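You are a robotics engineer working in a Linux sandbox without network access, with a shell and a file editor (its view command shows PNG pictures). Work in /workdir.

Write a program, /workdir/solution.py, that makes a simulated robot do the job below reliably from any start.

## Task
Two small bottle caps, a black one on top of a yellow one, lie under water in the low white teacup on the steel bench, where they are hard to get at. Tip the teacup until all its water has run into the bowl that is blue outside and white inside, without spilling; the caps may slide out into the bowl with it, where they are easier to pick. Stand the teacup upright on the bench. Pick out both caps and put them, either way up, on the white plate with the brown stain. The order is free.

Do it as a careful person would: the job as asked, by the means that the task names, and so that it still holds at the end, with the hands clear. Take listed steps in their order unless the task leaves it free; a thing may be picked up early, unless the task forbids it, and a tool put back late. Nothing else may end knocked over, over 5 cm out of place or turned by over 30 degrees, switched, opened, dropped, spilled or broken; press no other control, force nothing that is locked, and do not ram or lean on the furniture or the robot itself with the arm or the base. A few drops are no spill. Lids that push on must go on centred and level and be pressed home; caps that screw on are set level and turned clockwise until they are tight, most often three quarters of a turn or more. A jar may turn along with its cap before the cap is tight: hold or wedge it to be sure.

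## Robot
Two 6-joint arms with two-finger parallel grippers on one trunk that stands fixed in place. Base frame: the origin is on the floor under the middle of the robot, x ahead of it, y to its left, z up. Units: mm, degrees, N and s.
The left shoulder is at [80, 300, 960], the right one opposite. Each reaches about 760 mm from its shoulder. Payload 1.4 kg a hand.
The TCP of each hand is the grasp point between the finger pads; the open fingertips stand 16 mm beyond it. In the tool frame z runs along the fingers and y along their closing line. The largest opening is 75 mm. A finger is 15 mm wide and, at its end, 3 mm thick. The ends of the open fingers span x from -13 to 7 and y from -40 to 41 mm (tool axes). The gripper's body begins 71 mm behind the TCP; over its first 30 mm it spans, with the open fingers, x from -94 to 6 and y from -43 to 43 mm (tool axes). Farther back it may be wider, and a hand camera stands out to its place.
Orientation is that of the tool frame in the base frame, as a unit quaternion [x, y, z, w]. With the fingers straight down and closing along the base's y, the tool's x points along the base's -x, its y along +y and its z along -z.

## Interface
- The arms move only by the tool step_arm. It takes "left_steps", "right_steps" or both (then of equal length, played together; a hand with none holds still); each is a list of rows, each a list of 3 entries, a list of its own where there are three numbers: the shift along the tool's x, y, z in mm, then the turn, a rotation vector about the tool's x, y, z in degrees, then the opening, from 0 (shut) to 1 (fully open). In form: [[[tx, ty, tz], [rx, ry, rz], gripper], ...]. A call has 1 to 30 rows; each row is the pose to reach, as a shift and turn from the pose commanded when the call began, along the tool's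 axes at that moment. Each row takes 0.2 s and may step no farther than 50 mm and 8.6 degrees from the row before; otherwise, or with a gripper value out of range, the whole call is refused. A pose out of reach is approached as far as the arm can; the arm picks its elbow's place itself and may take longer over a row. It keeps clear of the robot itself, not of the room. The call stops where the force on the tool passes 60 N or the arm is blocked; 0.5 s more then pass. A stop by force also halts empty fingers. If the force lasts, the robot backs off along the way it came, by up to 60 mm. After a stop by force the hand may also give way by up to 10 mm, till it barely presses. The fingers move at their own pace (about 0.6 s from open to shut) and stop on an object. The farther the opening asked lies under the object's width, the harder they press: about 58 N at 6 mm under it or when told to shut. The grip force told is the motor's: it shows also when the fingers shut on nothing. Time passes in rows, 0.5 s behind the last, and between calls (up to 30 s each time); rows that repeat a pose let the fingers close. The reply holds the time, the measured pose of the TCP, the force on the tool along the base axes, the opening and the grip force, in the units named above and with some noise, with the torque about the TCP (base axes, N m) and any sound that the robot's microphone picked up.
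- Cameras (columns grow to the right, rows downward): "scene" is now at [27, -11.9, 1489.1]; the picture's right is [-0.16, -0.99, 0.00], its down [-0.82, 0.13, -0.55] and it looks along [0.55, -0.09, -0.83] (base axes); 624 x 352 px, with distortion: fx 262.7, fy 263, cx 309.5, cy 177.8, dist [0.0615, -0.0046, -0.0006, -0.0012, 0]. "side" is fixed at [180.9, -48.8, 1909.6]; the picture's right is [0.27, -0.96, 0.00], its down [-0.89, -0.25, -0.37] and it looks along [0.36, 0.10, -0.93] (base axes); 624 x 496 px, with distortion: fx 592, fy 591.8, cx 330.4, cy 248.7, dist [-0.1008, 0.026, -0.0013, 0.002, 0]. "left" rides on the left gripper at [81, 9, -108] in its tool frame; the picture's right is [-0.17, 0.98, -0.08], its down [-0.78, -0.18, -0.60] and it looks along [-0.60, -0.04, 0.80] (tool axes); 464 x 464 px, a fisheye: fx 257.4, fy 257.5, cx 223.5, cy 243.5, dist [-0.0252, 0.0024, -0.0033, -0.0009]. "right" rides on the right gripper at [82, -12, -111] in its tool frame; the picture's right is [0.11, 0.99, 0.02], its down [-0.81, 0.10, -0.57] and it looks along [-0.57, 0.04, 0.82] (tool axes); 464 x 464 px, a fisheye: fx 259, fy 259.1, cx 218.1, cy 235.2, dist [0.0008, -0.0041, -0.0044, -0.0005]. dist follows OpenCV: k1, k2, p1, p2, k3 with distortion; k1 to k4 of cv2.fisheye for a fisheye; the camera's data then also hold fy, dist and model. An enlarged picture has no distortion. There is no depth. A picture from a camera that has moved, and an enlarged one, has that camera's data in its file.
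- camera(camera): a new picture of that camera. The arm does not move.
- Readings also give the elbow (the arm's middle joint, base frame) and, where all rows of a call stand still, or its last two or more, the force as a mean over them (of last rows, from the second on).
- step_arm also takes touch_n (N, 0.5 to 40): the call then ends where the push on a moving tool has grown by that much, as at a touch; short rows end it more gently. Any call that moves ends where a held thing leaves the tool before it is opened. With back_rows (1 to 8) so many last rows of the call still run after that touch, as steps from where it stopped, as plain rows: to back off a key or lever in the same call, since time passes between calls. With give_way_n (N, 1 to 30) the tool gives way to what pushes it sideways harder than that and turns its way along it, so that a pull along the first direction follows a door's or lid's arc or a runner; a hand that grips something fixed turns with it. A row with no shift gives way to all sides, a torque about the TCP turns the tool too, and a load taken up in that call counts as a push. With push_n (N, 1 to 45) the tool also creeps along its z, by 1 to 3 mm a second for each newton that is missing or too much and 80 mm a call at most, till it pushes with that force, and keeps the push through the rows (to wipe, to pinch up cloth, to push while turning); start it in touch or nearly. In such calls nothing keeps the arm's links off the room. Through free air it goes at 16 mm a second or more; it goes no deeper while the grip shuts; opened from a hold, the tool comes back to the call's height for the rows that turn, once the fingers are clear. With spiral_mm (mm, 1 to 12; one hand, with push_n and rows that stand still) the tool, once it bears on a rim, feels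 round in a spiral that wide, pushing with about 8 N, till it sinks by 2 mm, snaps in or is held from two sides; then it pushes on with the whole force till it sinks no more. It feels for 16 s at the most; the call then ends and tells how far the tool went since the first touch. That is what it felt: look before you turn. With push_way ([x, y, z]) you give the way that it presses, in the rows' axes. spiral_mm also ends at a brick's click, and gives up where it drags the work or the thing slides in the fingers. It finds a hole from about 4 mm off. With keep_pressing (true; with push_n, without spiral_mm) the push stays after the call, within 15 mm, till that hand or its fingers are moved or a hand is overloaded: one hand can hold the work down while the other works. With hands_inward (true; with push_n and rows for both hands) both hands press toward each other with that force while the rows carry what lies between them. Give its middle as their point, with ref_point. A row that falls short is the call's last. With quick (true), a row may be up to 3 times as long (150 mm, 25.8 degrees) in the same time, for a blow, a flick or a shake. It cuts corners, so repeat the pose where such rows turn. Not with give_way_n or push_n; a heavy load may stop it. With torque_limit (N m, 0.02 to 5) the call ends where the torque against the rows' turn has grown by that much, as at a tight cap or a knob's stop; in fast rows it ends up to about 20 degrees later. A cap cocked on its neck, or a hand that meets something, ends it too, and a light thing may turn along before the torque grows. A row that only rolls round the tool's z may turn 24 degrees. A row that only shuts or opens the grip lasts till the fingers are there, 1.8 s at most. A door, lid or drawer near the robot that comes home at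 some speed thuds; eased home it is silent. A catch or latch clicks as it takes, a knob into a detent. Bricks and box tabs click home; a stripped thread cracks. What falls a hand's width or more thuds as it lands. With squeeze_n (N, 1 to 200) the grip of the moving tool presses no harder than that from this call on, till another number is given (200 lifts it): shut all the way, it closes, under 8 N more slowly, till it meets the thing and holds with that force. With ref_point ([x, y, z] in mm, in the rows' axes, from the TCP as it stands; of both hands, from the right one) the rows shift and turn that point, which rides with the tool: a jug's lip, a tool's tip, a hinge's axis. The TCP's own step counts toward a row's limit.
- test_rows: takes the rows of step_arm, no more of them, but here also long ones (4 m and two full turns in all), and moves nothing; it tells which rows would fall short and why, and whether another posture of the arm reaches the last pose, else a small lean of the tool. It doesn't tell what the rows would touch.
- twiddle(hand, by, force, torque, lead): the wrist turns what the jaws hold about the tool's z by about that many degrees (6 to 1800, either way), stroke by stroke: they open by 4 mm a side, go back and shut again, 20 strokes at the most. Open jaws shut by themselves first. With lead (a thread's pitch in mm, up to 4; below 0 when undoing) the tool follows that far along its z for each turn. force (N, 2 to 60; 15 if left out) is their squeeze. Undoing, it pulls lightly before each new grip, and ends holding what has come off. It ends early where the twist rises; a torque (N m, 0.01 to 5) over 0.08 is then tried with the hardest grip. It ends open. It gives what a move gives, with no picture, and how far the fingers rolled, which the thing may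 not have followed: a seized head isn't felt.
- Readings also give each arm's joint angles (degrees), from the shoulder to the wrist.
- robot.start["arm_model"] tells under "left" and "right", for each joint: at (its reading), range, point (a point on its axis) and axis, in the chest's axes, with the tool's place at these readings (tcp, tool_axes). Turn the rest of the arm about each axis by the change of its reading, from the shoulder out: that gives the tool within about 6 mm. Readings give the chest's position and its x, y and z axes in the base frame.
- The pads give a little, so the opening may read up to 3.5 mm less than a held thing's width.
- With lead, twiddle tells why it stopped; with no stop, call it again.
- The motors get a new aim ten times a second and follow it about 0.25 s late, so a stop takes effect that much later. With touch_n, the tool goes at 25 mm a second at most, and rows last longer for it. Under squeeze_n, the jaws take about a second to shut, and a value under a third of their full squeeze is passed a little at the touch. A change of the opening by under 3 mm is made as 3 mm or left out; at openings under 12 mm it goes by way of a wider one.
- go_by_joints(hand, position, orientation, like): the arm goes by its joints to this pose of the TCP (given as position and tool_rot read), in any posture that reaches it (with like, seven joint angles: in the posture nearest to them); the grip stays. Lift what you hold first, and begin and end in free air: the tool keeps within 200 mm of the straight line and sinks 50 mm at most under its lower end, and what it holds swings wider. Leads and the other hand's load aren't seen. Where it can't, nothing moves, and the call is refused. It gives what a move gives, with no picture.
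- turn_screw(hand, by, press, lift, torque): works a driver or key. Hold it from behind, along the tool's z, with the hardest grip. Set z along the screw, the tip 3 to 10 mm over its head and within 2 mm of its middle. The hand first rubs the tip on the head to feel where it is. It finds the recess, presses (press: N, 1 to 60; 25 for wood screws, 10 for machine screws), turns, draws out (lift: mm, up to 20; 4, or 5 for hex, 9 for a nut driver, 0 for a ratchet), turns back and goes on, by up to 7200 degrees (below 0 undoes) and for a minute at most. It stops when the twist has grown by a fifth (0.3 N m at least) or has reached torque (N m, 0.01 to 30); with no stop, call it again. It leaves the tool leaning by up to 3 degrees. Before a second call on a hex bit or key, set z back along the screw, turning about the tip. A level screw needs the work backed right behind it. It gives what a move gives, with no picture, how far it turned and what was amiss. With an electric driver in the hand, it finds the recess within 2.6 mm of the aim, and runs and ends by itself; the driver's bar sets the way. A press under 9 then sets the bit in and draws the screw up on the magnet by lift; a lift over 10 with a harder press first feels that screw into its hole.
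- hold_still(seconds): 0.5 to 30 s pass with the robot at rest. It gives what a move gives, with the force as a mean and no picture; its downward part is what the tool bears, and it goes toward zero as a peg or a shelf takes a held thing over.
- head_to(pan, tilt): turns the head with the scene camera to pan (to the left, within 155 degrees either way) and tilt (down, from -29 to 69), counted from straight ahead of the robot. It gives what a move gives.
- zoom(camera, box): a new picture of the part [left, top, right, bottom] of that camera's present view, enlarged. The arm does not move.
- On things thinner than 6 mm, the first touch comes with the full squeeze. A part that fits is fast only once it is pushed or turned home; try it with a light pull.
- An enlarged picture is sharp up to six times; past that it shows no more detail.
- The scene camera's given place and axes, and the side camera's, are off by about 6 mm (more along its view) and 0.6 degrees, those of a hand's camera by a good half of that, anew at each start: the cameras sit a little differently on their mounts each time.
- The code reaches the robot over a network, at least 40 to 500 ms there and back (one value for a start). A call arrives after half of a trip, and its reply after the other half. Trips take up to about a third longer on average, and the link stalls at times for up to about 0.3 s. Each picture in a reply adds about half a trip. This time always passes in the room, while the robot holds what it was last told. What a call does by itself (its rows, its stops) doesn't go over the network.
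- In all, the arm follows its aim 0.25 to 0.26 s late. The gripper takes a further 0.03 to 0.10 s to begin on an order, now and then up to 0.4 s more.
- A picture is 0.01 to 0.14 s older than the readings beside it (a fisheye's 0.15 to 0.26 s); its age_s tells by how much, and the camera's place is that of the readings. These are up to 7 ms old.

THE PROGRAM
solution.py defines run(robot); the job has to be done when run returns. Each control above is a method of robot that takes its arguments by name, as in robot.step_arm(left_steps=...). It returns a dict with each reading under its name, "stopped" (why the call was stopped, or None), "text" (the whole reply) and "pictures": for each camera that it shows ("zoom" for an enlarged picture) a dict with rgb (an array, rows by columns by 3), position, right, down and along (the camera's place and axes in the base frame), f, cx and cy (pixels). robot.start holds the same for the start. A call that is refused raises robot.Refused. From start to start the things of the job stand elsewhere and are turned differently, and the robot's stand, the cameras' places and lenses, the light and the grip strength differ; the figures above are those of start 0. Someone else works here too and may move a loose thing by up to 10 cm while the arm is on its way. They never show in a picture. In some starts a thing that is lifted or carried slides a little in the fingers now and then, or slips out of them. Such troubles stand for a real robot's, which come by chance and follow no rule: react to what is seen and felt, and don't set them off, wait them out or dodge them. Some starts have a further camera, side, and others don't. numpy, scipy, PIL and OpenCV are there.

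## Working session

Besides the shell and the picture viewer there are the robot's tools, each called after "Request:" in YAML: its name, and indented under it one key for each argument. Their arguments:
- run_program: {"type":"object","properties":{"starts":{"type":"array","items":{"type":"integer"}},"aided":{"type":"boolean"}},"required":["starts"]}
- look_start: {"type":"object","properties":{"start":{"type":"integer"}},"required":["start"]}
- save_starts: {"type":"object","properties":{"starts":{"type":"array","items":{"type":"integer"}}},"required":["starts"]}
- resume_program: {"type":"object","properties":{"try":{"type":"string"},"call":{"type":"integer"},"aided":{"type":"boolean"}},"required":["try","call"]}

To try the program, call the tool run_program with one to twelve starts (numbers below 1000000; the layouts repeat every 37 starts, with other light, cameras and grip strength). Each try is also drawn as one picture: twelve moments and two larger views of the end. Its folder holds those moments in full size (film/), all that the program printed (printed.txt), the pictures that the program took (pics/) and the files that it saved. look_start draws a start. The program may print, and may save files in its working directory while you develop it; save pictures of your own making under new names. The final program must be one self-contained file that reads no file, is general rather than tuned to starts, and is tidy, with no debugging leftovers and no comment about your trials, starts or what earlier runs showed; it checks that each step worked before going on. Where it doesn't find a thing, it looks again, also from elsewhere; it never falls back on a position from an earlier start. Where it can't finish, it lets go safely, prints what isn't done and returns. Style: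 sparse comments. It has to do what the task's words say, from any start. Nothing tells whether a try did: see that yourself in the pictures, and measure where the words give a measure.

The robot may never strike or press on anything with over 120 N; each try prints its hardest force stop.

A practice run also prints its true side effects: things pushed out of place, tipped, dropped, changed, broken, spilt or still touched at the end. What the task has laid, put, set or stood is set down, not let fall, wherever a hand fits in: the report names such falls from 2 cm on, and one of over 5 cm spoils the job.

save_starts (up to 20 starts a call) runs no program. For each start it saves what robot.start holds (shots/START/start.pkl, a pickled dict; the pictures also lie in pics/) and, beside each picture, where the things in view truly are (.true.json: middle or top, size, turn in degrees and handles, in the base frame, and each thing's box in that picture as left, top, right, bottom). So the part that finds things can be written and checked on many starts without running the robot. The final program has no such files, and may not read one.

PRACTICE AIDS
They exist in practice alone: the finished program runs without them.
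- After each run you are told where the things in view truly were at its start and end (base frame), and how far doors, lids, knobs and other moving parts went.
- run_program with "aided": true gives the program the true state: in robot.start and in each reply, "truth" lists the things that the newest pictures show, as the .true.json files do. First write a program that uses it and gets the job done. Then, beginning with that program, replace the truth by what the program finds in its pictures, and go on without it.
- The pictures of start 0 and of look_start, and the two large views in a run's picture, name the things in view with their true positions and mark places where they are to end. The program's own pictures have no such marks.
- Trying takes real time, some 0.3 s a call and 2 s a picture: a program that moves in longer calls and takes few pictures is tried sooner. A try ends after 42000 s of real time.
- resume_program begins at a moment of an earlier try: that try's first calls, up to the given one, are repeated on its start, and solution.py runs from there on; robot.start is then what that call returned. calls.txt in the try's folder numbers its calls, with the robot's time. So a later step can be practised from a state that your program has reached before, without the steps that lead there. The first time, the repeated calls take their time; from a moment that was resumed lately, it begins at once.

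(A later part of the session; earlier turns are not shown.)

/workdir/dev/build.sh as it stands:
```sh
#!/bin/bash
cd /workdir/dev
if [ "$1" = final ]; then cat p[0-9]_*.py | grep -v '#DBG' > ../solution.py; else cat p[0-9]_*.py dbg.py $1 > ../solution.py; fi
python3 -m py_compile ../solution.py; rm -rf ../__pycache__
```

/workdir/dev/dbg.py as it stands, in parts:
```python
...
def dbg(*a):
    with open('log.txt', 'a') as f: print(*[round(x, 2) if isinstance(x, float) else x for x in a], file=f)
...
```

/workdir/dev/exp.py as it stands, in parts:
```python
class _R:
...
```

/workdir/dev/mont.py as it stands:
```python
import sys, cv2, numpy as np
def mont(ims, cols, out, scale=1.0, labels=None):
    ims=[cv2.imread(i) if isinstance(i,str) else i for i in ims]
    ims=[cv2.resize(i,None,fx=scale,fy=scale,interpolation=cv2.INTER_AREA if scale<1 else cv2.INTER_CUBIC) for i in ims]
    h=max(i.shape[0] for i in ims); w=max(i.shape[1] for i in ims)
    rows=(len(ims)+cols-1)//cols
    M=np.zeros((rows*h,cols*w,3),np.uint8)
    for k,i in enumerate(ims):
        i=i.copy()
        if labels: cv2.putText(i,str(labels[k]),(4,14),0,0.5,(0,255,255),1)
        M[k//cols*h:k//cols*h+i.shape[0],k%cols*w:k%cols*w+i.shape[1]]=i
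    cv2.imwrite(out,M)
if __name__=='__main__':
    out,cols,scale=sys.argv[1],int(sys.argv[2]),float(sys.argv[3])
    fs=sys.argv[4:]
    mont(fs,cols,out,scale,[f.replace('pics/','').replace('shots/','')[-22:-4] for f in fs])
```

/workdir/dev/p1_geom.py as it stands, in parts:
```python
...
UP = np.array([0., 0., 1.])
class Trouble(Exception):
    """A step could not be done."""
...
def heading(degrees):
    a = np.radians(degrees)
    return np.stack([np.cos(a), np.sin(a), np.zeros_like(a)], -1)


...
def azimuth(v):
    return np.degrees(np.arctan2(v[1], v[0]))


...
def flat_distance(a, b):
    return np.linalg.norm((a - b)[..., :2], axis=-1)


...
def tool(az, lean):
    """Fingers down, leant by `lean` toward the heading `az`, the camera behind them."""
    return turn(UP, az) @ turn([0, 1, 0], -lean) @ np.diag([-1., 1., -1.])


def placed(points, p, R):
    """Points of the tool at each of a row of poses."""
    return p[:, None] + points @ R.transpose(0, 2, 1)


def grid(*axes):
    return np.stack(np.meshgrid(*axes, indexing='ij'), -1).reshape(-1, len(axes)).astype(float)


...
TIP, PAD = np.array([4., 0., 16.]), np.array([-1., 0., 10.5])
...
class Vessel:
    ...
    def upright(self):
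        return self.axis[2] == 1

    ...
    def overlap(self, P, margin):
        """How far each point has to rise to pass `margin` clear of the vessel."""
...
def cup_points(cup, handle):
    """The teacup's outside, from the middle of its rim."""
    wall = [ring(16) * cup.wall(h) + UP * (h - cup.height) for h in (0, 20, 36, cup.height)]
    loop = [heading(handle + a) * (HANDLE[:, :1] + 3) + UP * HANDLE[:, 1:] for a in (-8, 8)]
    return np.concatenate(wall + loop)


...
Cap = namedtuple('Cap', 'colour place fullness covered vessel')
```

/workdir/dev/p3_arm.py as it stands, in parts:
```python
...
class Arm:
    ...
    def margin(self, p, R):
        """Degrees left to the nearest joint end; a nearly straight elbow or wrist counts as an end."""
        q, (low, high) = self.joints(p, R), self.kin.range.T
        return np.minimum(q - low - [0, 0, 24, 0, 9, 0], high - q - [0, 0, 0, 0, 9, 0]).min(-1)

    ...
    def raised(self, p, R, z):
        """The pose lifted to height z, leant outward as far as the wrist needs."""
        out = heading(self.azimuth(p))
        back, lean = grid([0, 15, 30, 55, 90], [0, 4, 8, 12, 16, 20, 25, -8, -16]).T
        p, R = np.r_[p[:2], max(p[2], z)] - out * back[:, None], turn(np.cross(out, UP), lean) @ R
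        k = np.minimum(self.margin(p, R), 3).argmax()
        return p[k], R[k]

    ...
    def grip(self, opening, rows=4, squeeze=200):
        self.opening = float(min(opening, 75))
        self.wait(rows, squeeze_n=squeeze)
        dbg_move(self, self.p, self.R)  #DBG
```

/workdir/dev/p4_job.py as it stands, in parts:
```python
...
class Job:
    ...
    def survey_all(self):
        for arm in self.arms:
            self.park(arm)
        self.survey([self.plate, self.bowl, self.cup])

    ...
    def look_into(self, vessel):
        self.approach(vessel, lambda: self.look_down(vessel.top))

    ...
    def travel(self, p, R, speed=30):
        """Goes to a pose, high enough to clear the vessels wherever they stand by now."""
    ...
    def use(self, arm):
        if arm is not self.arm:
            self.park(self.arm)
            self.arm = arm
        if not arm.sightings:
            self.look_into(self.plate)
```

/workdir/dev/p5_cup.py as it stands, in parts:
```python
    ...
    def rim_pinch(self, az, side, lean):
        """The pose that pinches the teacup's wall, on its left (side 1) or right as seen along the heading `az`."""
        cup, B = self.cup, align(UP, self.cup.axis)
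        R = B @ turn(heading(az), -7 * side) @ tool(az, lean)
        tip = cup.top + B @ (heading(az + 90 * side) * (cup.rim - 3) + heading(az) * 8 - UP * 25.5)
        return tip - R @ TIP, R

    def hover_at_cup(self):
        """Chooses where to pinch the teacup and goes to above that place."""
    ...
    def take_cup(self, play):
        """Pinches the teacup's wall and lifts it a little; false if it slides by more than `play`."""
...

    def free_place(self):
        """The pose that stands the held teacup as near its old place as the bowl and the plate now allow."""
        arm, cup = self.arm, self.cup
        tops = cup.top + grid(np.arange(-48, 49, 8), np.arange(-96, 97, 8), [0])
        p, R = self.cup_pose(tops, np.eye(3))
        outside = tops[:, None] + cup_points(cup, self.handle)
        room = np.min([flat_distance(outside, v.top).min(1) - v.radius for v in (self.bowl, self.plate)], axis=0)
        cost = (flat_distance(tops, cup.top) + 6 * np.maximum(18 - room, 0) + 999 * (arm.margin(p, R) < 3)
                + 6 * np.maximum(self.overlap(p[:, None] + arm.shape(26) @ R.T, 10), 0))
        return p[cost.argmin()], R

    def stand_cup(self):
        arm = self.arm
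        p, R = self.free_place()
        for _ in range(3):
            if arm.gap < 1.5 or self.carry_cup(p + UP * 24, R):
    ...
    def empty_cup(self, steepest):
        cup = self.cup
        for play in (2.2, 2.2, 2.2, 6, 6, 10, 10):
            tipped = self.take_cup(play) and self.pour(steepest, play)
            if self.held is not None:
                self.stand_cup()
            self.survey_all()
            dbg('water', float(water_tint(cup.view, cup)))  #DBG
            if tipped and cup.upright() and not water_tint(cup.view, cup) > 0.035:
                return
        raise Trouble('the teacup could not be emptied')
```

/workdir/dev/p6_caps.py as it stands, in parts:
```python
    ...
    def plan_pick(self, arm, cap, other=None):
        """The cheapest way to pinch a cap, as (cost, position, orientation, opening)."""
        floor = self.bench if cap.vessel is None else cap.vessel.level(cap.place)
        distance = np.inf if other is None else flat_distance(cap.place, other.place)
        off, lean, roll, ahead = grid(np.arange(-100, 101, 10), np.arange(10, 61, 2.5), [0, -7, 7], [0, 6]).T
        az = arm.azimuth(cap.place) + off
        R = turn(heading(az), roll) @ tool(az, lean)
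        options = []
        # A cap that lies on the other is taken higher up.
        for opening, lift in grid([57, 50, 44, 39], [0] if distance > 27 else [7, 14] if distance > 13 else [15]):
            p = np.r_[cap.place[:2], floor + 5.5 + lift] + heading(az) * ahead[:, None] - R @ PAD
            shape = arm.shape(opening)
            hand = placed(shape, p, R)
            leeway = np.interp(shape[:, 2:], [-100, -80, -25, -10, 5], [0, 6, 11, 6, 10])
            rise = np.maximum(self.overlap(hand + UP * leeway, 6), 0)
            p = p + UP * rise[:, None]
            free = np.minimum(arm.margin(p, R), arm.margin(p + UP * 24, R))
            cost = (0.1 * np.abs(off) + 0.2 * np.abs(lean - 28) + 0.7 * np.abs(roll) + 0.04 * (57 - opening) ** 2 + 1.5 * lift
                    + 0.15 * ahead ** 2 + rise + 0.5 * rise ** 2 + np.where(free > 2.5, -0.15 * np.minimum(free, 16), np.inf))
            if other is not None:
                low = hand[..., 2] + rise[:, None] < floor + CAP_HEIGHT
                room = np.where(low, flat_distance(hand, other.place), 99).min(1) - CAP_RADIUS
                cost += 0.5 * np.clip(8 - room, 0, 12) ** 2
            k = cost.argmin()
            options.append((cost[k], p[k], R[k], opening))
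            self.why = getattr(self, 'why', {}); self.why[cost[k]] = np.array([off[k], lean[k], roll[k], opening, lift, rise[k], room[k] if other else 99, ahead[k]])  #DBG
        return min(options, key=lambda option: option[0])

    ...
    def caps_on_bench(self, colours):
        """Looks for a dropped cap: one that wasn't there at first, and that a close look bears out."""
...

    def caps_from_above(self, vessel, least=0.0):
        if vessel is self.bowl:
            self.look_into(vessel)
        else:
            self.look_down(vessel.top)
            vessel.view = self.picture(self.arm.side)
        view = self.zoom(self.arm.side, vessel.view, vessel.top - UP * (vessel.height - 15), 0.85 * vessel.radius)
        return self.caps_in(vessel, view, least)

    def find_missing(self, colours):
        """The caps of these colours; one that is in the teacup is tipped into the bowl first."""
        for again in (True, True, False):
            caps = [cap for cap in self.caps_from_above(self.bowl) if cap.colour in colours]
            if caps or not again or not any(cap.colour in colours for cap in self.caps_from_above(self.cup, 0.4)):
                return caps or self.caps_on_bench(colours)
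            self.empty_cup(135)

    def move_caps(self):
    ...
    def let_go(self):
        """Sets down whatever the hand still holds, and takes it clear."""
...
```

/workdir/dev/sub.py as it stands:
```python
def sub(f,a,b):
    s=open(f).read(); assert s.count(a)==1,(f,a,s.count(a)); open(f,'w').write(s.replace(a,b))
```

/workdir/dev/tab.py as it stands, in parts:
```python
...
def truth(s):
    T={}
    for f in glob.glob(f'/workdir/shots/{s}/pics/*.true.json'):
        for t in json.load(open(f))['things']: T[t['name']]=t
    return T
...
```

```bash
cd /workdir && cat dev/lib.py; cat dev/t40.py; cat dev/sub.py; cat dev/tab.py | head -30; ls dev | tr '\n' ' '
```

```text
import pickle,glob,sys,time
exec(''.join(l for f in sorted(glob.glob('/workdir/dev/p[0-9]_*.py')) for l in open(f) if '#DBG' not in l))
from mont import mont
from tab import truth
np.set_printoptions(suppress=True, linewidth=200, precision=1)
def mk(d):
    v=View.__new__(View); v.__dict__=dict(d); v.soft=cv2.GaussianBlur(v.rgb.astype(np.float32),(0,0),0.9); return v
import re,glob,sys,numpy as np
np.set_printoptions(suppress=True,precision=1,linewidth=200)
num=lambda s:[float(x) for x in re.findall(r'-?\d+\.?\d*',s)]
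for d in sorted(sum([glob.glob(a) for a in sys.argv[1:]],[])):
    L=open(d+'/log.txt').read().split('\n')
    for i,l in enumerate(L):
        if l.startswith('pick ') and 'inf' not in l:
            w=num(l[l.index('['):]); mv=[]
            for m in L[i+1:i+16]:
                if m.startswith('lay') or 'spot' in m: break
                if m.startswith('   r '): mv.append(num(m.split("['")[0]))
            p=np.array(mv[0][1:4]); az=np.arctan2(p[1]+300,p[0]-60)+np.radians(w[0]); n=np.array([-np.sin(az),np.cos(az),0])
            k=[j for j,m in enumerate(mv) if m[7]==0 and not any(m[4:7])]
            k=k[0] if k else len(mv)-1
            print(d[5:8],d[14:],l.split()[1][0],'r%d'%np.hypot(p[1]+300,p[0]-60),'off%d lean%d op%d lift%d rise%.0f'%(w[0],w[1],w[3],w[4],w[5]),'lat',np.array([n@m[4:7] for m in mv[:k]]),'z',np.array([m[6] for m in mv[1:k]]),'q3',min(m[11] for m in mv[:k]),'gap',mv[k][15])
def sub(f,a,b):
    s=open(f).read(); assert s.count(a)==1,(f,a,s.count(a)); open(f,'w').write(s.replace(a,b))
import pickle, json, glob, os, sys
import numpy as np
def truth(s):
    T={}
    for f in glob.glob(f'/workdir/shots/{s}/pics/*.true.json'):
        for t in json.load(open(f))['things']: T[t['name']]=t
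    return T
if __name__=='__main__':
  names=set()
  for s in sorted(int(x) for x in os.listdir('shots')):
    d=pickle.load(open(f'shots/{s}/start.pkl','rb'))
    T=truth(s); names|=set(T)
    c=T['used teacup'];b=T['used bowl'];p=T['used plate'];be=T['steel bench top']
    h=np.array(c['handles'][0])-c['centre']
    print(s,'side' if 'side' in d['pictures'] else '    ','cup',c['centre'],c['size'],'h%d'%np.degrees(np.arctan2(h[1],h[0])),'bowl',b['centre'][:2],b['size'],'plate',p['centre'][:2],p['size'],'bench',be['top'],be['yaw'], 'L',np.round(d['left_position']),'R',np.round(d['right_position']))
  print(names)
bak5 bak6 base.py build.sh dbg.py ends.py exp.py exp_drop.py gaps.sh lib.py mont.py obs.pkl old1 p1_geom.py p2_vis.py p3_arm.py p4_job.py p5_cup.py p6_caps.py resume_head.py sub.py summ.sh t1.py t10.py t11.py t12.py t13.py t14.py t15.py t16.py t17.py t18.py t19.py t2.py t3.py t4.py t40.py t41.py t5.py t50.py t51.py t52.py t53.py t54.py t55.py t6.py t7.py t8.py t9.py tab.py vis.py 
```

```bash
cd /workdir && python3 dev/tab.py | cut -c1-230 | head -38; python3 - <<'E'
import sys; sys.path.insert(0,'dev')
from tab import truth
T=truth(0)
for k,t in T.items(): print(k,{a:t[a] for a in t if a in('centre','top','size','yaw')})
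E
```

```text
0 side cup [533.0, -52.0, 882.0] [112.0, 86.0, 62.0] h-83 bowl [540.0, -223.0] [150.0, 148.0, 68.0] plate [471.0, 267.0] [200.0, 197.0, 20.0] bench [694.0, 401.0, 851.0] -84.0 L [307. 302. 886.] R [ 398. -297.  885.]
1 side cup [561.0, -95.0, 879.0] [112.0, 86.0, 62.0] h-88 bowl [584.0, -340.0] [150.0, 148.0, 68.0] plate [590.0, 155.0] [200.0, 197.0, 20.0] bench [765.0, 340.0, 848.0] -89.0 L [393. 304. 891.] R [ 398. -303.  884.]
2 side cup [470.0, -63.0, 886.0] [112.0, 86.0, 62.0] h-95 bowl [491.0, -280.0] [150.0, 148.0, 68.0] plate [439.0, 149.0] [200.0, 197.0, 20.0] bench [721.0, 347.0, 855.0] -95.0 L [398. 299. 886.] R [ 306. -299.  884.]
3 side cup [560.0, -111.0, 876.0] [112.0, 86.0, 62.0] h-84 bowl [568.0, -384.0] [150.0, 148.0, 68.0] plate [610.0, 191.0] [200.0, 197.0, 20.0] bench [722.0, 341.0, 845.0] -84.0 L [397. 297. 886.] R [ 394. -300.  885.]
4 side cup [540.0, -140.0, 888.0] [112.0, 86.0, 62.0] h-87 bowl [656.0, -373.0] [150.0, 148.0, 68.0] plate [474.0, 93.0] [200.0, 197.0, 20.0] bench [730.0, 301.0, 857.0] -87.0 L [396. 301. 885.] R [ 397. -302.  884.]
5 side cup [467.0, -50.0, 877.0] [112.0, 86.0, 62.0] h-93 bowl [382.0, -286.0] [150.0, 148.0, 68.0] plate [489.0, 180.0] [200.0, 197.0, 20.0] bench [708.0, 366.0, 846.0] -94.0 L [399. 300. 884.] R [ 498. -298.  876.]
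6 side cup [574.0, -70.0, 877.0] [112.0, 86.0, 62.0] h-84 bowl [705.0, -223.0] [150.0, 148.0, 68.0] plate [569.0, 107.0] [200.0, 197.0, 20.0] bench [744.0, 380.0, 846.0] -85.0 L [398. 300. 885.] R [ 397. -298.  884.]
7 side cup [536.0, -114.0, 890.0] [112.0, 86.0, 62.0] h-86 bowl [623.0, -291.0] [150.0, 148.0, 68.0] plate [464.0, 143.0] [200.0, 197.0, 20.0] bench [719.0, 330.0, 859.0] -86.0 L [397. 300. 886.] R [ 397. -299.  885.]
8 side cup [466.0, -107.0, 873.0] [112.0, 86.0, 62.0] h-95 bowl [481.0, -373.0] [150.0, 148.0, 68.0] plate [499.0, 187.0] [200.0, 197.0, 20.0] bench [718.0, 303.0, 842.0] -96.0 L [393. 297. 888.] R [ 306. -298.  884.]
9 side cup [537.0, -177.0, 883.0] [112.0, 86.0, 62.0] h-88 bowl [640.0, -346.0] [150.0, 148.0, 68.0] plate [567.0, 128.0] [200.0, 197.0, 20.0] bench [741.0, 259.0, 852.0] -89.0 L [398. 300. 885.] R [ 398. -301.  884.]
10 side cup [481.0, -123.0, 876.0] [112.0, 86.0, 62.0] h-94 bowl [415.0, -291.0] [150.0, 148.0, 68.0] plate [526.0, 96.0] [200.0, 197.0, 20.0] bench [725.0, 291.0, 845.0] -95.0 L [398. 300. 885.] R [ 500. -301.  883.]
11 side cup [503.0, -181.0, 885.0] [112.0, 86.0, 62.0] h-90 bowl [468.0, -413.0] [150.0, 148.0, 68.0] plate [558.0, 9.0] [200.0, 197.0, 20.0] bench [713.0, 251.0, 854.0] -90.0 L [398. 303. 885.] R [ 306. -301.  884.]
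12 side cup [480.0, -97.0, 888.0] [112.0, 86.0, 62.0] h-88 bowl [400.0, -275.0] [150.0, 148.0, 68.0] plate [432.0, 236.0] [200.0, 197.0, 20.0] bench [678.0, 341.0, 857.0] -88.0 L [396. 302. 887.] R [ 497. -297.  886.]
13 side cup [502.0, -157.0, 888.0] [112.0, 86.0, 62.0] h-94 bowl [600.0, -366.0] [150.0, 148.0, 68.0] plate [500.0, 92.0] [200.0, 197.0, 20.0] bench [748.0, 256.0, 857.0] -95.0 L [397. 300. 886.] R [ 398. -300.  885.]
14 side cup [495.0, -127.0, 883.0] [112.0, 86.0, 62.0] h-93 bowl [533.0, -388.0] [150.0, 148.0, 68.0] plate [491.0, 138.0] [200.0, 197.0, 20.0] bench [736.0, 289.0, 852.0] -94.0 L [398. 301. 886.] R [ 399. -297.  886.]
15 side cup [475.0, -52.0, 881.0] [112.0, 86.0, 62.0] h-97 bowl [548.0, -239.0] [150.0, 148.0, 68.0] plate [507.0, 232.0] [200.0, 197.0, 20.0] bench [735.0, 352.0, 850.0] -97.0 L [397. 300. 885.] R [ 398. -303.  884.]
16 side cup [552.0, -104.0, 879.0] [112.0, 86.0, 62.0] h-85 bowl [572.0, -345.0] [150.0, 148.0, 68.0] plate [512.0, 150.0] [200.0, 197.0, 20.0] bench [734.0, 342.0, 848.0] -86.0 L [399. 300. 887.] R [ 399. -300.  885.]
17 side cup [568.0, -84.0, 874.0] [112.0, 86.0, 62.0] h-84 bowl [595.0, -259.0] [150.0, 148.0, 68.0] plate [463.0, 163.0] [200.0, 197.0, 20.0] bench [744.0, 364.0, 843.0] -85.0 L [398. 298. 886.] R [ 396. -302.  884.]
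18 side cup [571.0, -155.0, 871.0] [112.0, 86.0, 62.0] h-90 bowl [591.0, -321.0] [150.0, 148.0, 68.0] plate [515.0, 159.0] [200.0, 197.0, 20.0] bench [784.0, 276.0, 840.0] -90.0 L [396. 301. 885.] R [ 396. -298.  884.]
19 side cup [498.0, -133.0, 881.0] [112.0, 86.0, 62.0] h-95 bowl [576.0, -378.0] [150.0, 148.0, 68.0] plate [538.0, 162.0] [200.0, 197.0, 20.0] bench [745.0, 279.0, 850.0] -95.0 L [398. 299. 887.] R [ 397. -300.  886.]
20 side cup [521.0, -93.0, 876.0] [112.0, 86.0, 62.0] h-90 bowl [526.0, -347.0] [150.0, 148.0, 68.0] plate [482.0, 260.0] [200.0, 197.0, 20.0] bench [730.0, 340.0, 845.0] -90.0 L [397. 301. 887.] R [ 398. -300.  886.]
21 side cup [481.0, -138.0, 881.0] [112.0, 86.0, 62.0] h-96 bowl [387.0, -301.0] [150.0, 148.0, 68.0] plate [535.0, 69.0] [200.0, 197.0, 20.0] bench [741.0, 267.0, 850.0] -97.0 L [ 306.  300. 1033.] R [ 236. -463. 1035.]
22 side cup [519.0, -134.0, 882.0] [112.0, 86.0, 62.0] h-92 bowl [528.0, -428.0] [150.0, 148.0, 68.0] plate [440.0, 44.0] [200.0, 197.0, 20.0] bench [748.0, 289.0, 851.0] -92.0 L [396. 300. 885.] R [ 398. -301.  884.]
23 side cup [563.0, -90.0, 883.0] [112.0, 86.0, 62.0] h-83 bowl [593.0, -285.0] [150.0, 148.0, 68.0] plate [554.0, 189.0] [200.0, 197.0, 20.0] bench [726.0, 362.0, 852.0] -84.0 L [397. 300. 885.] R [ 397. -300.  884.]
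24 side cup [541.0, -185.0, 876.0] [112.0, 86.0, 62.0] h-92 bowl [582.0, -409.0] [150.0, 148.0, 68.0] plate [495.0, 152.0] [200.0, 197.0, 20.0] bench [765.0, 240.0, 845.0] -92.0 L [398. 298. 886.] R [ 398. -300.  885.]
25 side cup [492.0, -124.0, 878.0] [112.0, 86.0, 62.0] h-93 bowl [400.0, -291.0] [150.0, 148.0, 68.0] plate [541.0, 207.0] [200.0, 197.0, 20.0] bench [730.0, 295.0, 847.0] -94.0 L [397. 300. 885.] R [ 498. -302.  876.]
26 side cup [532.0, -127.0, 885.0] [112.0, 86.0, 62.0] h-85 bowl [539.0, -376.0] [150.0, 148.0, 68.0] plate [460.0, 70.0] [200.0, 197.0, 20.0] bench [704.0, 322.0, 854.0] -85.0 L [400. 300. 887.] R [ 398. -300.  886.]
27 side cup [499.0, -147.0, 891.0] [112.0, 86.0, 62.0] h-94 bowl [481.0, -395.0] [150.0, 148.0, 68.0] plate [520.0, 66.0] [200.0, 197.0, 20.0] bench [747.0, 265.0, 860.0] -95.0 L [396. 300. 885.] R [ 305. -303.  884.]
28 side cup [545.0, -112.0, 884.0] [112.0, 86.0, 62.0] h-84 bowl [621.0, -345.0] [150.0, 148.0, 68.0] plate [574.0, 171.0] [200.0, 197.0, 20.0] bench [715.0, 338.0, 853.0] -85.0 L [397. 299. 886.] R [ 394. -303.  884.]
29 side cup [560.0, -64.0, 889.0] [112.0, 86.0, 62.0] h-85 bowl [515.0, -307.0] [150.0, 148.0, 68.0] plate [542.0, 225.0] [200.0, 197.0, 20.0] bench [739.0, 382.0, 858.0] -86.0 L [398. 303. 886.] R [ 306. -299.  884.]
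30 side cup [495.0, -200.0, 877.0] [112.0, 86.0, 62.0] h-88 bowl [505.0, -373.0] [150.0, 148.0, 68.0] plate [605.0, 115.0] [200.0, 197.0, 20.0] bench [699.0, 235.0, 846.0] -89.0 L [393. 299. 888.] R [ 304. -301.  884.]
31 side cup [489.0, -106.0, 883.0] [112.0, 86.0, 62.0] h-83 bowl [552.0, -358.0] [150.0, 148.0, 68.0] plate [524.0, 167.0] [200.0, 197.0, 20.0] bench [649.0, 348.0, 852.0] -83.0 L [398. 302. 886.] R [ 397. -300.  884.]
32 side cup [570.0, -133.0, 875.0] [112.0, 86.0, 62.0] h-84 bowl [554.0, -361.0] [150.0, 148.0, 68.0] plate [585.0, 176.0] [200.0, 197.0, 20.0] bench [739.0, 317.0, 844.0] -85.0 L [397. 301. 885.] R [ 396. -303.  884.]
33 side cup [520.0, -103.0, 888.0] [112.0, 86.0, 62.0] h-92 bowl [511.0, -321.0] [150.0, 148.0, 68.0] plate [514.0, 137.0] [200.0, 197.0, 20.0] bench [751.0, 318.0, 857.0] -93.0 L [398. 302. 886.] R [ 306. -298.  884.]
34 side cup [599.0, -63.0, 888.0] [112.0, 86.0, 62.0] h-86 bowl [639.0, -287.0] [150.0, 148.0, 68.0] plate [592.0, 218.0] [200.0, 197.0, 20.0] bench [781.0, 381.0, 857.0] -86.0 L [397. 301. 885.] R [ 396. -301.  884.]
35 side cup [539.0, -89.0, 883.0] [112.0, 86.0, 62.0] h-87 bowl [557.0, -312.0] [150.0, 148.0, 68.0] plate [563.0, 168.0] [200.0, 197.0, 20.0] bench [735.0, 350.0, 852.0] -88.0 L [396. 300. 887.] R [ 396. -301.  884.]
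36 side cup [491.0, -114.0, 874.0] [112.0, 86.0, 62.0] h-91 bowl [593.0, -356.0] [150.0, 148.0, 68.0] plate [435.0, 99.0] [200.0, 197.0, 20.0] bench [715.0, 312.0, 843.0] -92.0 L [398. 300. 885.] R [ 397. -299.  884.]
37 side cup [533.0, -52.0, 882.0] [112.0, 86.0, 62.0] h-83 bowl [540.0, -223.0] [150.0, 148.0, 68.0] plate [471.0, 267.0] [200.0, 197.0, 20.0] bench [694.0, 401.0, 851.0] -84.0 L [307. 300. 885.] R [ 397. -301.  884.]
used teacup {'centre': [533.0, -52.0, 882.0], 'size': [112.0, 86.0, 62.0], 'yaw': -84.0}
used bowl {'centre': [540.0, -223.0, 885.0], 'size': [150.0, 148.0, 68.0], 'yaw': 98.0}
steel bench top {'top': [694.0, 401.0, 851.0], 'size': [1590.0, 736.0], 'yaw': -84.0}
drink bottle cap {'centre': [531.0, -40.0, 877.0], 'size': [31.0, 30.0, 12.0], 'yaw': -84.0}
used plate {'centre': [471.0, 267.0, 861.0], 'size': [200.0, 197.0, 20.0], 'yaw': -48.0}
steel bench drawer {'centre': [526.0, 382.0, 709.0]}
used paper cup {'centre': [599.0, 400.0, 880.0], 'size': [57.0, 54.0, 58.0], 'yaw': -110.0}
used teaspoon {'centre': [472.0, 684.0, 858.0], 'size': [140.0, 29.0, 14.0], 'yaw': -89.0}
used fork {'centre': [394.0, 730.0, 862.0], 'size': [195.0, 25.0, 22.0], 'yaw': -84.0}
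```

```bash
cd /workdir/dev && cat > t60.py <<'E'
import pickle,glob,sys
exec(''.join(l for f in sorted(glob.glob('/workdir/dev/p[0-9]_*.py')) for l in open(f) if '#DBG' not in l or 'self.why =' in l))
from tab import truth
np.set_printoptions(suppress=True, linewidth=200, precision=0)
class Rb: pass
def job(s):
    r=Rb(); r.start=pickle.load(open(f'/workdir/shots/{s}/start.pkl','rb')); j=Job(r); T=truth(s)
    j.bench=T['steel bench top']['top'][2]
    c=T['used teacup']; j.handle=c['yaw']
    j.cup.top=np.r_[(np.array(c['centre'])-heading(j.handle)*13)[:2],j.bench+62]
    j.bowl.top=np.r_[T['used bowl']['centre'][:2],j.bench+68]; j.plate.top=np.r_[T['used plate']['centre'][:2],j.bench+20]
    return j
if __name__=='__main__':
  for s in (24,2):
    j=job(s)
    for v,ds in ((j.cup,(45,55,65,75,90,110,140)),(j.bowl,(65,75,85,95,110,140))):
      print(s,v.name,'az',np.arange(0,360,30))
      for d in ds:
        row=[]
        for a in range(0,360,30):
            cap=Cap('yellow',np.r_[(v.top+heading(a)*d)[:2],j.bench+7],1,0,None)
            c=min(j.plan_pick(arm,cap)[0] for arm in j.arms); row.append('%4.0f/%-3.0f'%(min(c,999),j.why[c][5]))
        print('%4d'%d,' '.join(row))
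E
time python3 t60.py
```

```text
24 teacup az [  0  30  60  90 120 150 180 210 240 270 300 330]
  45   89/12    74/10    53/9     50/8     49/8     53/8     56/8     56/8     52/8     49/8     50/8     53/9  
  55  192/18   193/18   100/12    14/2      2/0      2/0      2/0      2/0      4/0     18/0     19/1     94/12 
  65    6/0     15/1      8/0      4/0      0/0     -0/0     -0/0     -0/0      3/0      6/0     12/0      9/0  
  75    1/1      1/0      2/0      2/0     -1/0     -1/0     -2/0     -2/0      1/0      4/0      5/0      2/0  
  90    1/1      2/2     -0/0     -0/0     -2/0     -2/0     -2/0     -2/0     -0/0     -1/0      2/0     -0/0  
 110    0/0      1/0     -2/0     -1/0     -2/0     -2/0     -2/0     -2/0     -2/0     -2/0     -1/0     -2/0  
 140    2/0      2/0     -1/0     -2/0     -2/0     -2/0     -2/0     -2/0     -2/0      3/0      6/0     -1/0  
24 bowl az [  0  30  60  90 120 150 180 210 240 270 300 330]
  65  139/15    68/10    35/7     32/6     33/6     37/6     37/6     34/6     32/6     33/7     42/7    105/13 
  75  373/26   140/15   116/14   108/13   107/13   113/13   111/13   111/13   111/13   115/14   129/14   307/23 
  85  999/44   482/30   383/26   202/18     6/0      3/0      3/0      6/0     11/0    381/26   417/28   859/40 
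  95  666/35   522/31   420/27    16/1      4/0      0/0      0/0      4/0      7/0    415/27   485/30   561/32 
 110  294/23   238/20    21/1      5/0      2/0     -2/0     -2/0      1/0      4/0     20/2    206/19   274/22 
 140   65/10    13/2      1/0      0/0     -2/0     -2/0     -2/0     -2/0     -2/0      0/0     12/2     48/8  
2 teacup az [  0  30  60  90 120 150 180 210 240 270 300 330]
  45   57/9     51/9     48/8     51/8     48/8     51/8     52/8     49/8     49/8     50/8     47/8     50/8  
  55   18/2     43/8     16/2      5/0      2/0      1/0      4/0      0/0      3/0      8/0     16/0     17/1  
  65    7/0      4/0      6/0      3/0     -0/0     -1/0      1/0     -2/0      1/0      4/0      9/0      9/0  
  75    1/0     -2/0      0/0      2/0     -0/0     -2/0     -0/0     -2/0     -0/0      4/0      6/0      3/0  
  90   -2/0     -2/0     -2/0      2/0      2/0     -2/0     -2/0     -2/0     -2/0     -0/0     -1/0      1/0  
 110   -1/0      0/0     -2/0     16/3     10/0     -2/0     -2/0     -2/0     -2/0      2/0      0/0     -2/0  
 140   -1/0     -1/0     -2/0     46/8      5/1     -2/0     -2/0     -2/0     -2/0      9/0      2/0     -2/0  
2 bowl az [  0  30  60  90 120 150 180 210 240 270 300 330]
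  65   67/10    39/7     33/6     30/6     32/6     35/6     38/6     36/6     32/6     29/6     33/6     38/6  
  75  160/16   120/14   112/13   105/13   106/13   112/13   113/13   110/13   107/13   104/13   107/13   120/14 
  85  359/26   269/22    42/6     99/12     2/0      4/0      6/2      9/2      8/0     46/6    207/19    71/10 
  95    9/1     10/1      7/0      8/0      0/0      2/0     -1/0      2/0      6/0      9/0      7/0      9/0  
 110   -0/1      1/0      3/0      5/0     -0/0      0/0     -2/0     -0/0      3/0      6/0      3/0      1/0  
 140   -2/0     -2/0     -1/0     -1/0     -2/0     -2/0     -2/0     -2/0     -2/0     -1/0     -1/0     -2/0  
real	2m29.696s
user	2m9.715s
sys	0m19.825s
```

```bash
cd /workdir/dev && python3 - <<'E'
from sub import sub
sub('p6_caps.py','''            rise = np.maximum(self.overlap(hand + UP * leeway, 6), 0)
            p = p + UP * rise[:, None]
            free = np.minimum(arm.margin(p, R), arm.margin(p + UP * 24, R))
''','''            rise = np.maximum(self.overlap(hand + UP * leeway, 6), 0)
            wall_between = self.overlap(placed(TIP + grid([0], np.linspace(-0.5, 0.5, 7) * opening, [0]), p, R), 5) > 50
            p = p + UP * rise[:, None]
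            free = np.minimum(arm.margin(p, R), arm.margin(p + UP * 24, R)) * ~wall_between
''')
sub('p6_caps.py','''    def caps_from_above(self''','''    def dropped_caps(self, colours):
        """A cap on the bench; the teacup is stood aside if it is in the way or may be hiding the cap."""
        cup, caps = self.cup, self.caps_on_bench(colours)
        place = caps[0].place if caps else cup.top + heading(azimuth(cup.top)) * 15
        if flat_distance(cup.top + cup_points(cup, self.handle), place).min() > 28:
            return caps
        self.shift_cup(place)
        return self.caps_on_bench(colours)

    def caps_from_above(self''')
sub('p6_caps.py','return caps or self.caps_on_bench(colours)','return caps or self.dropped_caps(colours)')
sub('p5_cup.py','''    def free_place(self):
        """The pose that stands the held teacup as near its old place as the bowl and the plate now allow."""''','''    def free_place(self, shun):
        """The pose that stands the held teacup as near its old place as the bowl, the plate and the places `shun` allow."""''')
sub('p5_cup.py','''        return p[cost.argmin()], R

    def stand_cup(self):
        arm = self.arm
        p, R = self.free_place()
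''','''        for place in shun:
            cost += 3 * np.maximum(60 - flat_distance(outside, place).min(1), 0)
        return p[cost.argmin()], R

    def stand_cup(self, shun=()):
        arm = self.arm
        p, R = self.free_place(shun)
''')
sub('p5_cup.py','''        raise Trouble('the teacup could not be emptied')
''','''        raise Trouble('the teacup could not be emptied')

    def shift_cup(self, place):
        """Stands the empty teacup clear of a place."""
        self.use(self.arms[0])
        for play in (2.2, 2.2, 6, 10):
            taken = self.take_cup(play)
            if self.held is not None:
                self.stand_cup([place] if taken else [])
            self.survey_all()
            if taken and self.cup.upright():
                return
        raise Trouble('the teacup could not be stood aside')
''')
E
cat > t61.py <<'E'
from t60 import *
for s in range(37):
    j=job(s); cup=j.cup; arm=j.arm
    j.travel=lambda *a:True
    j.hover_at_cup(); p,R=j.rim_pinch(*j.grasp)
    j.held=(R.T@(cup.top-p),R.T)
    out=[]
    for pl in (heading(azimuth(cup.top))*15,np.array([23,-39,0]),np.array([0,50,0]),np.array([-50,0,0])):
        q,_=j.free_place([cup.top+pl]); top=q+R@j.held[0]
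        o=top+cup_points(cup,j.handle)
        out.append('%s d%.0f room%.0f'%((top-cup.top)[:2],flat_distance(o,cup.top+pl).min(),min(flat_distance(o,v.top).min()-v.radius for v in (j.bowl,j.plate))))
    print(s,' | '.join(out))
E
python3 t61.py
```

```text
0 [-48.  64.] d46 room100 | [-48.  56.] d61 room103 | [-48. -32.] d53 room19 | [ 48. -24.] d59 room24
1 [-40. -88.] d60 room40 | [-48.  40.] d61 room69 | [  0. -56.] d63 room60 | [ 48. -24.] d59 room92
2 [-40. -88.] d60 room18 | [-48.  40.] d63 room18 | [  0. -56.] d63 room32 | [ 48. -24.] d59 room65
3 [-40. -88.] d60 room60 | [-48.  56.] d61 room111 | [  0. -56.] d63 room87 | [ 48. -24.] d59 room122
4 [-40. -88.] d59 room95 | [-48.  32.] d57 room47 | [  0. -56.] d63 room86 | [ 48. -24.] d59 room89
5 [-40. -88.] d61 room24 | [-40.  40.] d59 room45 | [  0. -56.] d63 room70 | [ 48. -24.] d59 room101
6 [-40. -88.] d61 room71 | [-48.   8.] d44 room20 | [  0. -56.] d63 room50 | [ 48. -24.] d59 room27
7 [-40. -88.] d59 room44 | [-48.  32.] d57 room71 | [  0. -56.] d63 room25 | [ 48. -24.] d59 room27
8 [-48.  80.] d62 room74 | [-40.  40.] d59 room109 | [  0. -56.] d63 room80 | [ 48. -24.] d59 room114
9 [-48. -88.] d62 room61 | [-48.  40.] d61 room122 | [  0. -56.] d63 room35 | [ 48. -24.] d59 room26
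10 [-48.  72.] d55 room21 | [-40.  40.] d59 room44 | [ 24. -48.] d59 room26 | [ 48. -24.] d59 room60
11 [-48. -80.] d55 room22 | [-48.  40.] d62 room30 | [  0. -56.] d63 room49 | [ 48. -24.] d59 room59
12 [-48.  96.] d59 room82 | [-48.  40.] d60 room90 | [  0. -56.] d63 room24 | [ 48. -24.] d59 room81
13 [-48.  80.] d61 room20 | [-40.  40.] d59 room58 | [  0. -56.] d63 room60 | [ 48. -24.] d59 room62
14 [-48.  80.] d60 room36 | [-40.  40.] d59 room73 | [  0. -56.] d63 room78 | [ 48. -24.] d59 room107
15 [-48.  80.] d60 room64 | [-40.  40.] d59 room100 | [  0. -56.] d63 room28 | [ 48. -24.] d59 room35
16 [-40. -88.] d60 room34 | [-48.  32.] d57 room67 | [  0. -56.] d63 room56 | [ 48. -24.] d59 room88
17 [-48.  64.] d47 room37 | [-48.  32.] d56 room68 | [-48. -40.] d59 room26 | [ 48. -24.] d59 room22
18 [-48.  72.] d53 room87 | [-48.  40.] d62 room87 | [-48. -40.] d59 room17 | [48. 24.] d59 room61
19 [-48.  80.] d61 room78 | [-40.  40.] d59 room112 | [  0. -56.] d63 room77 | [ 48. -24.] d59 room92
20 [-40. -88.] d60 room42 | [-48.  40.] d62 room158 | [  0. -56.] d63 room68 | [ 48. -24.] d59 room103
21 [-48.  72.] d56 room16 | [-40.  40.] d59 room38 | [ -8. -48.] d56 room18 | [ 48. -24.] d59 room76
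22 [-40. -88.] d59 room81 | [-48.   8.] d44 room19 | [  0. -56.] d63 room93 | [ 48. -24.] d59 room87
23 [-48. -72.] d51 room19 | [-48.  56.] d61 room73 | [-24. -48.] d59 room26 | [ 48. -24.] d59 room41
24 [-48.  72.] d56 room110 | [-48.  40.] d63 room142 | [  0. -56.] d63 room43 | [ 48. -24.] d59 room71
25 [-48.  80.] d60 room114 | [-40.  40.] d59 room83 | [ -8. -48.] d56 room21 | [ 48. -24.] d59 room80
26 [-40. -88.] d59 room37 | [-48.  24.] d52 room20 | [  0. -56.] d63 room63 | [ 48. -24.] d59 room98
27 [-48. -88.] d63 room33 | [-40.  40.] d59 room29 | [  0. -56.] d63 room63 | [ 48. -24.] d59 room84
28 [-40. -88.] d60 room62 | [-48.  32.] d56 room108 | [  0. -56.] d63 room63 | [ 48. -24.] d59 room81
29 [-40. -88.] d61 room25 | [-48.  32.] d57 room104 | [  0. -56.] d63 room62 | [ 48. -24.] d59 room111
30 [-48.  96.] d61 room118 | [-48.  40.] d61 room90 | [-48. -40.] d59 room17 | [ 48. -24.] d59 room24
31 [-40. -88.] d59 room66 | [-48.  56.] d60 room79 | [  0. -56.] d63 room75 | [ 48. -24.] d59 room98
32 [-48. -80.] d57 room21 | [-48.  32.] d56 room130 | [  0. -56.] d63 room42 | [ 48. -24.] d59 room85
33 [-48.  72.] d55 room19 | [-48.  40.] d63 room50 | [  0. -56.] d63 room33 | [ 48. -24.] d59 room72
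34 [-40. -88.] d61 room31 | [-48.  32.] d57 room98 | [  0. -56.] d63 room42 | [ 48. -24.] d59 room70
35 [-40. -88.] d60 room18 | [-48.  40.] d60 room74 | [  0. -56.] d63 room38 | [ 48. -24.] d59 room71
36 [-40. -88.] d59 room92 | [-48.  40.] d63 room18 | [  0. -56.] d63 room86 | [ 48. -24.] d59 room94
```

```bash
cd /workdir/dev && cat resume_head.py > exp.py && cat >> exp.py <<'E'

def run(robot):
    job = Job(_R(robot))
    try:
        job.survey_all(); job.look_into(job.bowl); job.move_caps()
    except Exception:
        import traceback; print(traceback.format_exc())
    job.let_go()
E
./build.sh exp.py
```

```text
(no output)
```

Request:
resume_program:
  try: "037_start989996"
  call: 92

```text
start 989996: the program ran to its end; ended at 352 s after 89 calls; force stops 0; side effects: none; picture: runs/038_start989996/film.png
truly, at the start (base frame, mm): used teacup middle [541.0, -185.0, 876.0], turned -92.0 degrees; used bowl middle [582.0, -409.0, 879.0], turned -83.0 degrees; steel bench top top [765.0, 240.0, 845.0], turned -92.0 degrees; drink bottle cap middle [541.0, -173.0, 872.0], turned -92.0 degrees; used plate middle [495.0, 152.0, 855.0], turned 145.0 degrees; steel bench drawer middle [596.0, 246.0, 704.0], slid to 0.0 (shut 0.0, open 605.0); used fork middle [515.0, 608.0, 856.0], turned -92.0 degrees; used paper cup middle [704.0, 230.0, 875.0], turned -113.0 degrees; used teaspoon middle [635.0, 584.0, 853.0], turned -121.0 degrees
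truly, at the end (base frame, mm): used teacup middle [494.0, -111.0, 876.0], turned -95.0 degrees; used bowl middle [582.0, -411.0, 879.0], turned -83.0 degrees; steel bench top top [765.0, 240.0, 845.0], turned -92.0 degrees; drink bottle cap middle [493.0, 109.0, 858.0], turned -149.0 degrees; used plate middle [495.0, 152.0, 855.0], turned 145.0 degrees; lid middle [476.0, 183.0, 858.0], turned -122.0 degrees; used fork middle [515.0, 608.0, 856.0], turned -92.0 degrees; dish brush middle [471.0, 810.0, 865.0], turned -92.0 degrees; used teaspoon middle [635.0, 584.0, 853.0], turned -121.0 degrees
truly, parts that move: steel bench drawer slides from 0 (shut) to 605 (open) mm: 0 at the start, 0 to 0 on the way, 0 at the end; cleaning pail handle turns from 93 (shut) to -93 (open) degrees: 93 at the start, 93 to 93 on the way, 93 at the end; pump bottle of dish soap pump slides from 0 (shut) to 13 (open) mm: -0 at the start, -0 to -0 on the way, -0 at the end
```

```bash
cd /workdir && grep -v '^   ' runs/038_start989996/log.txt | cut -c1-150 | tail -42; cat runs/038_start989996/printed.txt; python3 dev/mont.py /tmp/m.png 5 0.7 $(ls runs/038_start989996/pics/*_right.png | tail -8) $(ls runs/038_start989996/pics/*_zoom.png | tail -4 | head -2)
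```

```text
has model True
mount left 0.93 [ 0.1 -2.3  0.6]
1 spot plate 1.0 [497.1 147.1 860.9] d  tilt [0. 0.]
2 spot bowl 0.95 [ 585.  -414.7  903.9] d  tilt [0. 0.]
3 spot teacup 0.96 [ 545.7 -176.1  901.9] d  tilt [0. 0.]
4 sight bowl 1.0 [ 584.6 -411.2  913.3] d [4.3 0.1 4.4] tilt [-0.6 -2.8]
5 caps plate black [ -3.7 -43.4] full 0.98 cov 0.00;
6 sight bowl 1.0 [ 580.4 -413.9  909. ] d [-0.2 -2.3 -0.2] tilt [-0.1 -1.6]
7 caps bowl
8 caps teacup
9 caps wide
10 caps wide
11 caps wide
12 caps wide
13 caps wide
14 caps wide
15 sight plate 0.93 [499.6 151.7 867.9] d [2.5 4.6 6.9] tilt [1.6 0.7]
16 caps wide
17 caps wide
18 sight teacup 0.97 [ 543.5 -170.4  902. ] d [-1.3  5.5 -0.9] tilt [-0.2  0.8]
19 spot plate 1.0 [496.9 147.1 861. ] d [-0.7 -0.4 -0.6] tilt [0. 0.]
20 spot bowl 0.95 [ 584.9 -414.6  904. ] d [ 4.5 -2.  -5. ] tilt [0. 0.]
21 spot teacup 0.97 [ 495.6 -102.5  903.5] d [-48.8  69.6   1.1] tilt [0. 0.]
22 caps wide yellow [ 574.7 -229.1] full 0.86 cov 0.00;
23 caps bench yellow [ 568.7 -224.1] full 0.93 cov 0.00;
pick yellow -2.3 [ 0.  27.5  0.  57.   0.   0.  99.   0. ]
24 caps hover yellow [ 574.2 -220.6] full 1.27 cov 0.00;
moved [5.6 3.5 0. ] shift [0. 0. 0.]
lay [ 4.1 15.  27.  37.   0.   9.8  0. ]
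25 sight plate 0.96 [493.6 153.1 864.4] d [-3.4  6.   3.5] tilt [0.5 0.2]
lay [ 4.1 15.  27.  37.   0.   9.8  0. ]
26 spot plate 1.0 [497.  147.1 861. ] d [ 0.9 -4.  -2.2] tilt [0. 0.]
27 spot bowl 0.95 [ 584.9 -414.6  904. ] d [ 4.6 -3.3 -4.9] tilt [0. 0.]
28 spot teacup 0.97 [ 495.7 -102.6  903.3] d [-0.3  0.   0.4] tilt [0. 0.]
29 caps plate yellow [-19.7  30.1] full 0.98 cov 0.00; black [ -4.  -42.5] full 0.98 cov 0.00;
```

View /tmp/m.png

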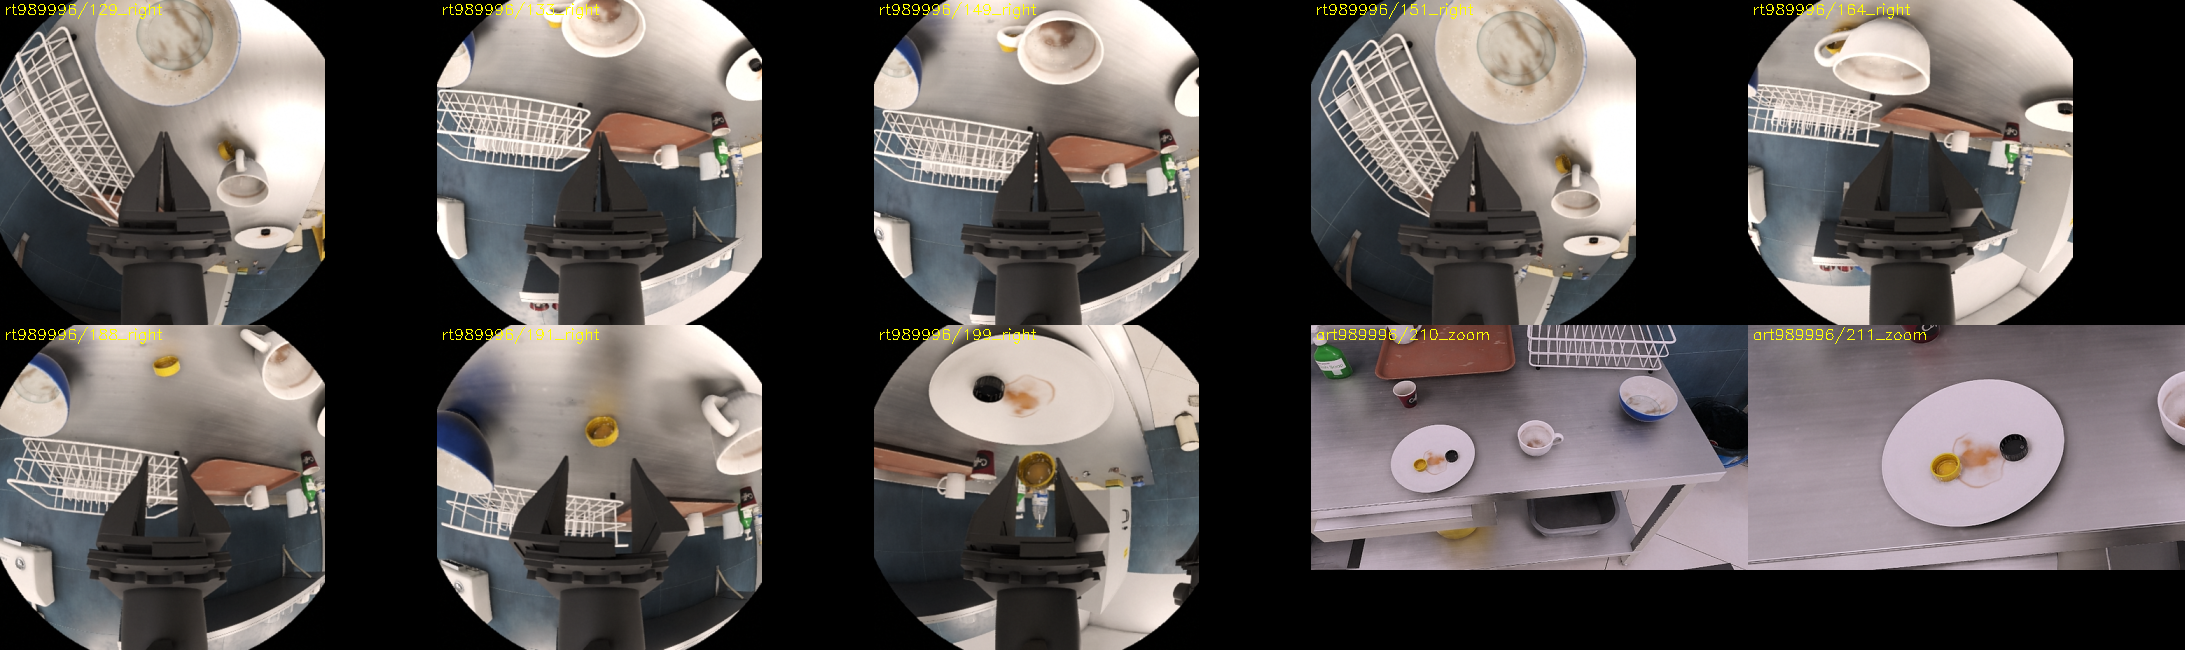

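```bash
cd /workdir/dev && cat > exp_drop2.py <<'E'

_lay = Job.lay_cap
def _lay_cap(self, cap, laid):
    n = self.__dict__['_n'] = self.__dict__.get('_n', 0) + 1
    done = self.__dict__.setdefault('_done', set())
    if cap.colour not in done:
        done.add(cap.colour)
        rng = np.random.default_rng(int(abs(self.cup.top[0] * 10)) + n)
        arm = self.arm
        place = self.cup.top + heading(rng.uniform(-130, 100)) * rng.uniform(48, 68)
        R = tool(arm.azimuth(place), 40)
        self.travel(*arm.raised(place + UP * 24 - R @ PAD, R, 0))
        dbg('INJECT drop', place - self.cup.top)
        arm.grip(45); arm.grip(0, 6, squeeze=15); self.cap_source = None
        return False
    return _lay(self, cap, laid)
Job.lay_cap = _lay_cap
E
./build.sh exp_drop2.py
```

```text
(no output)
```

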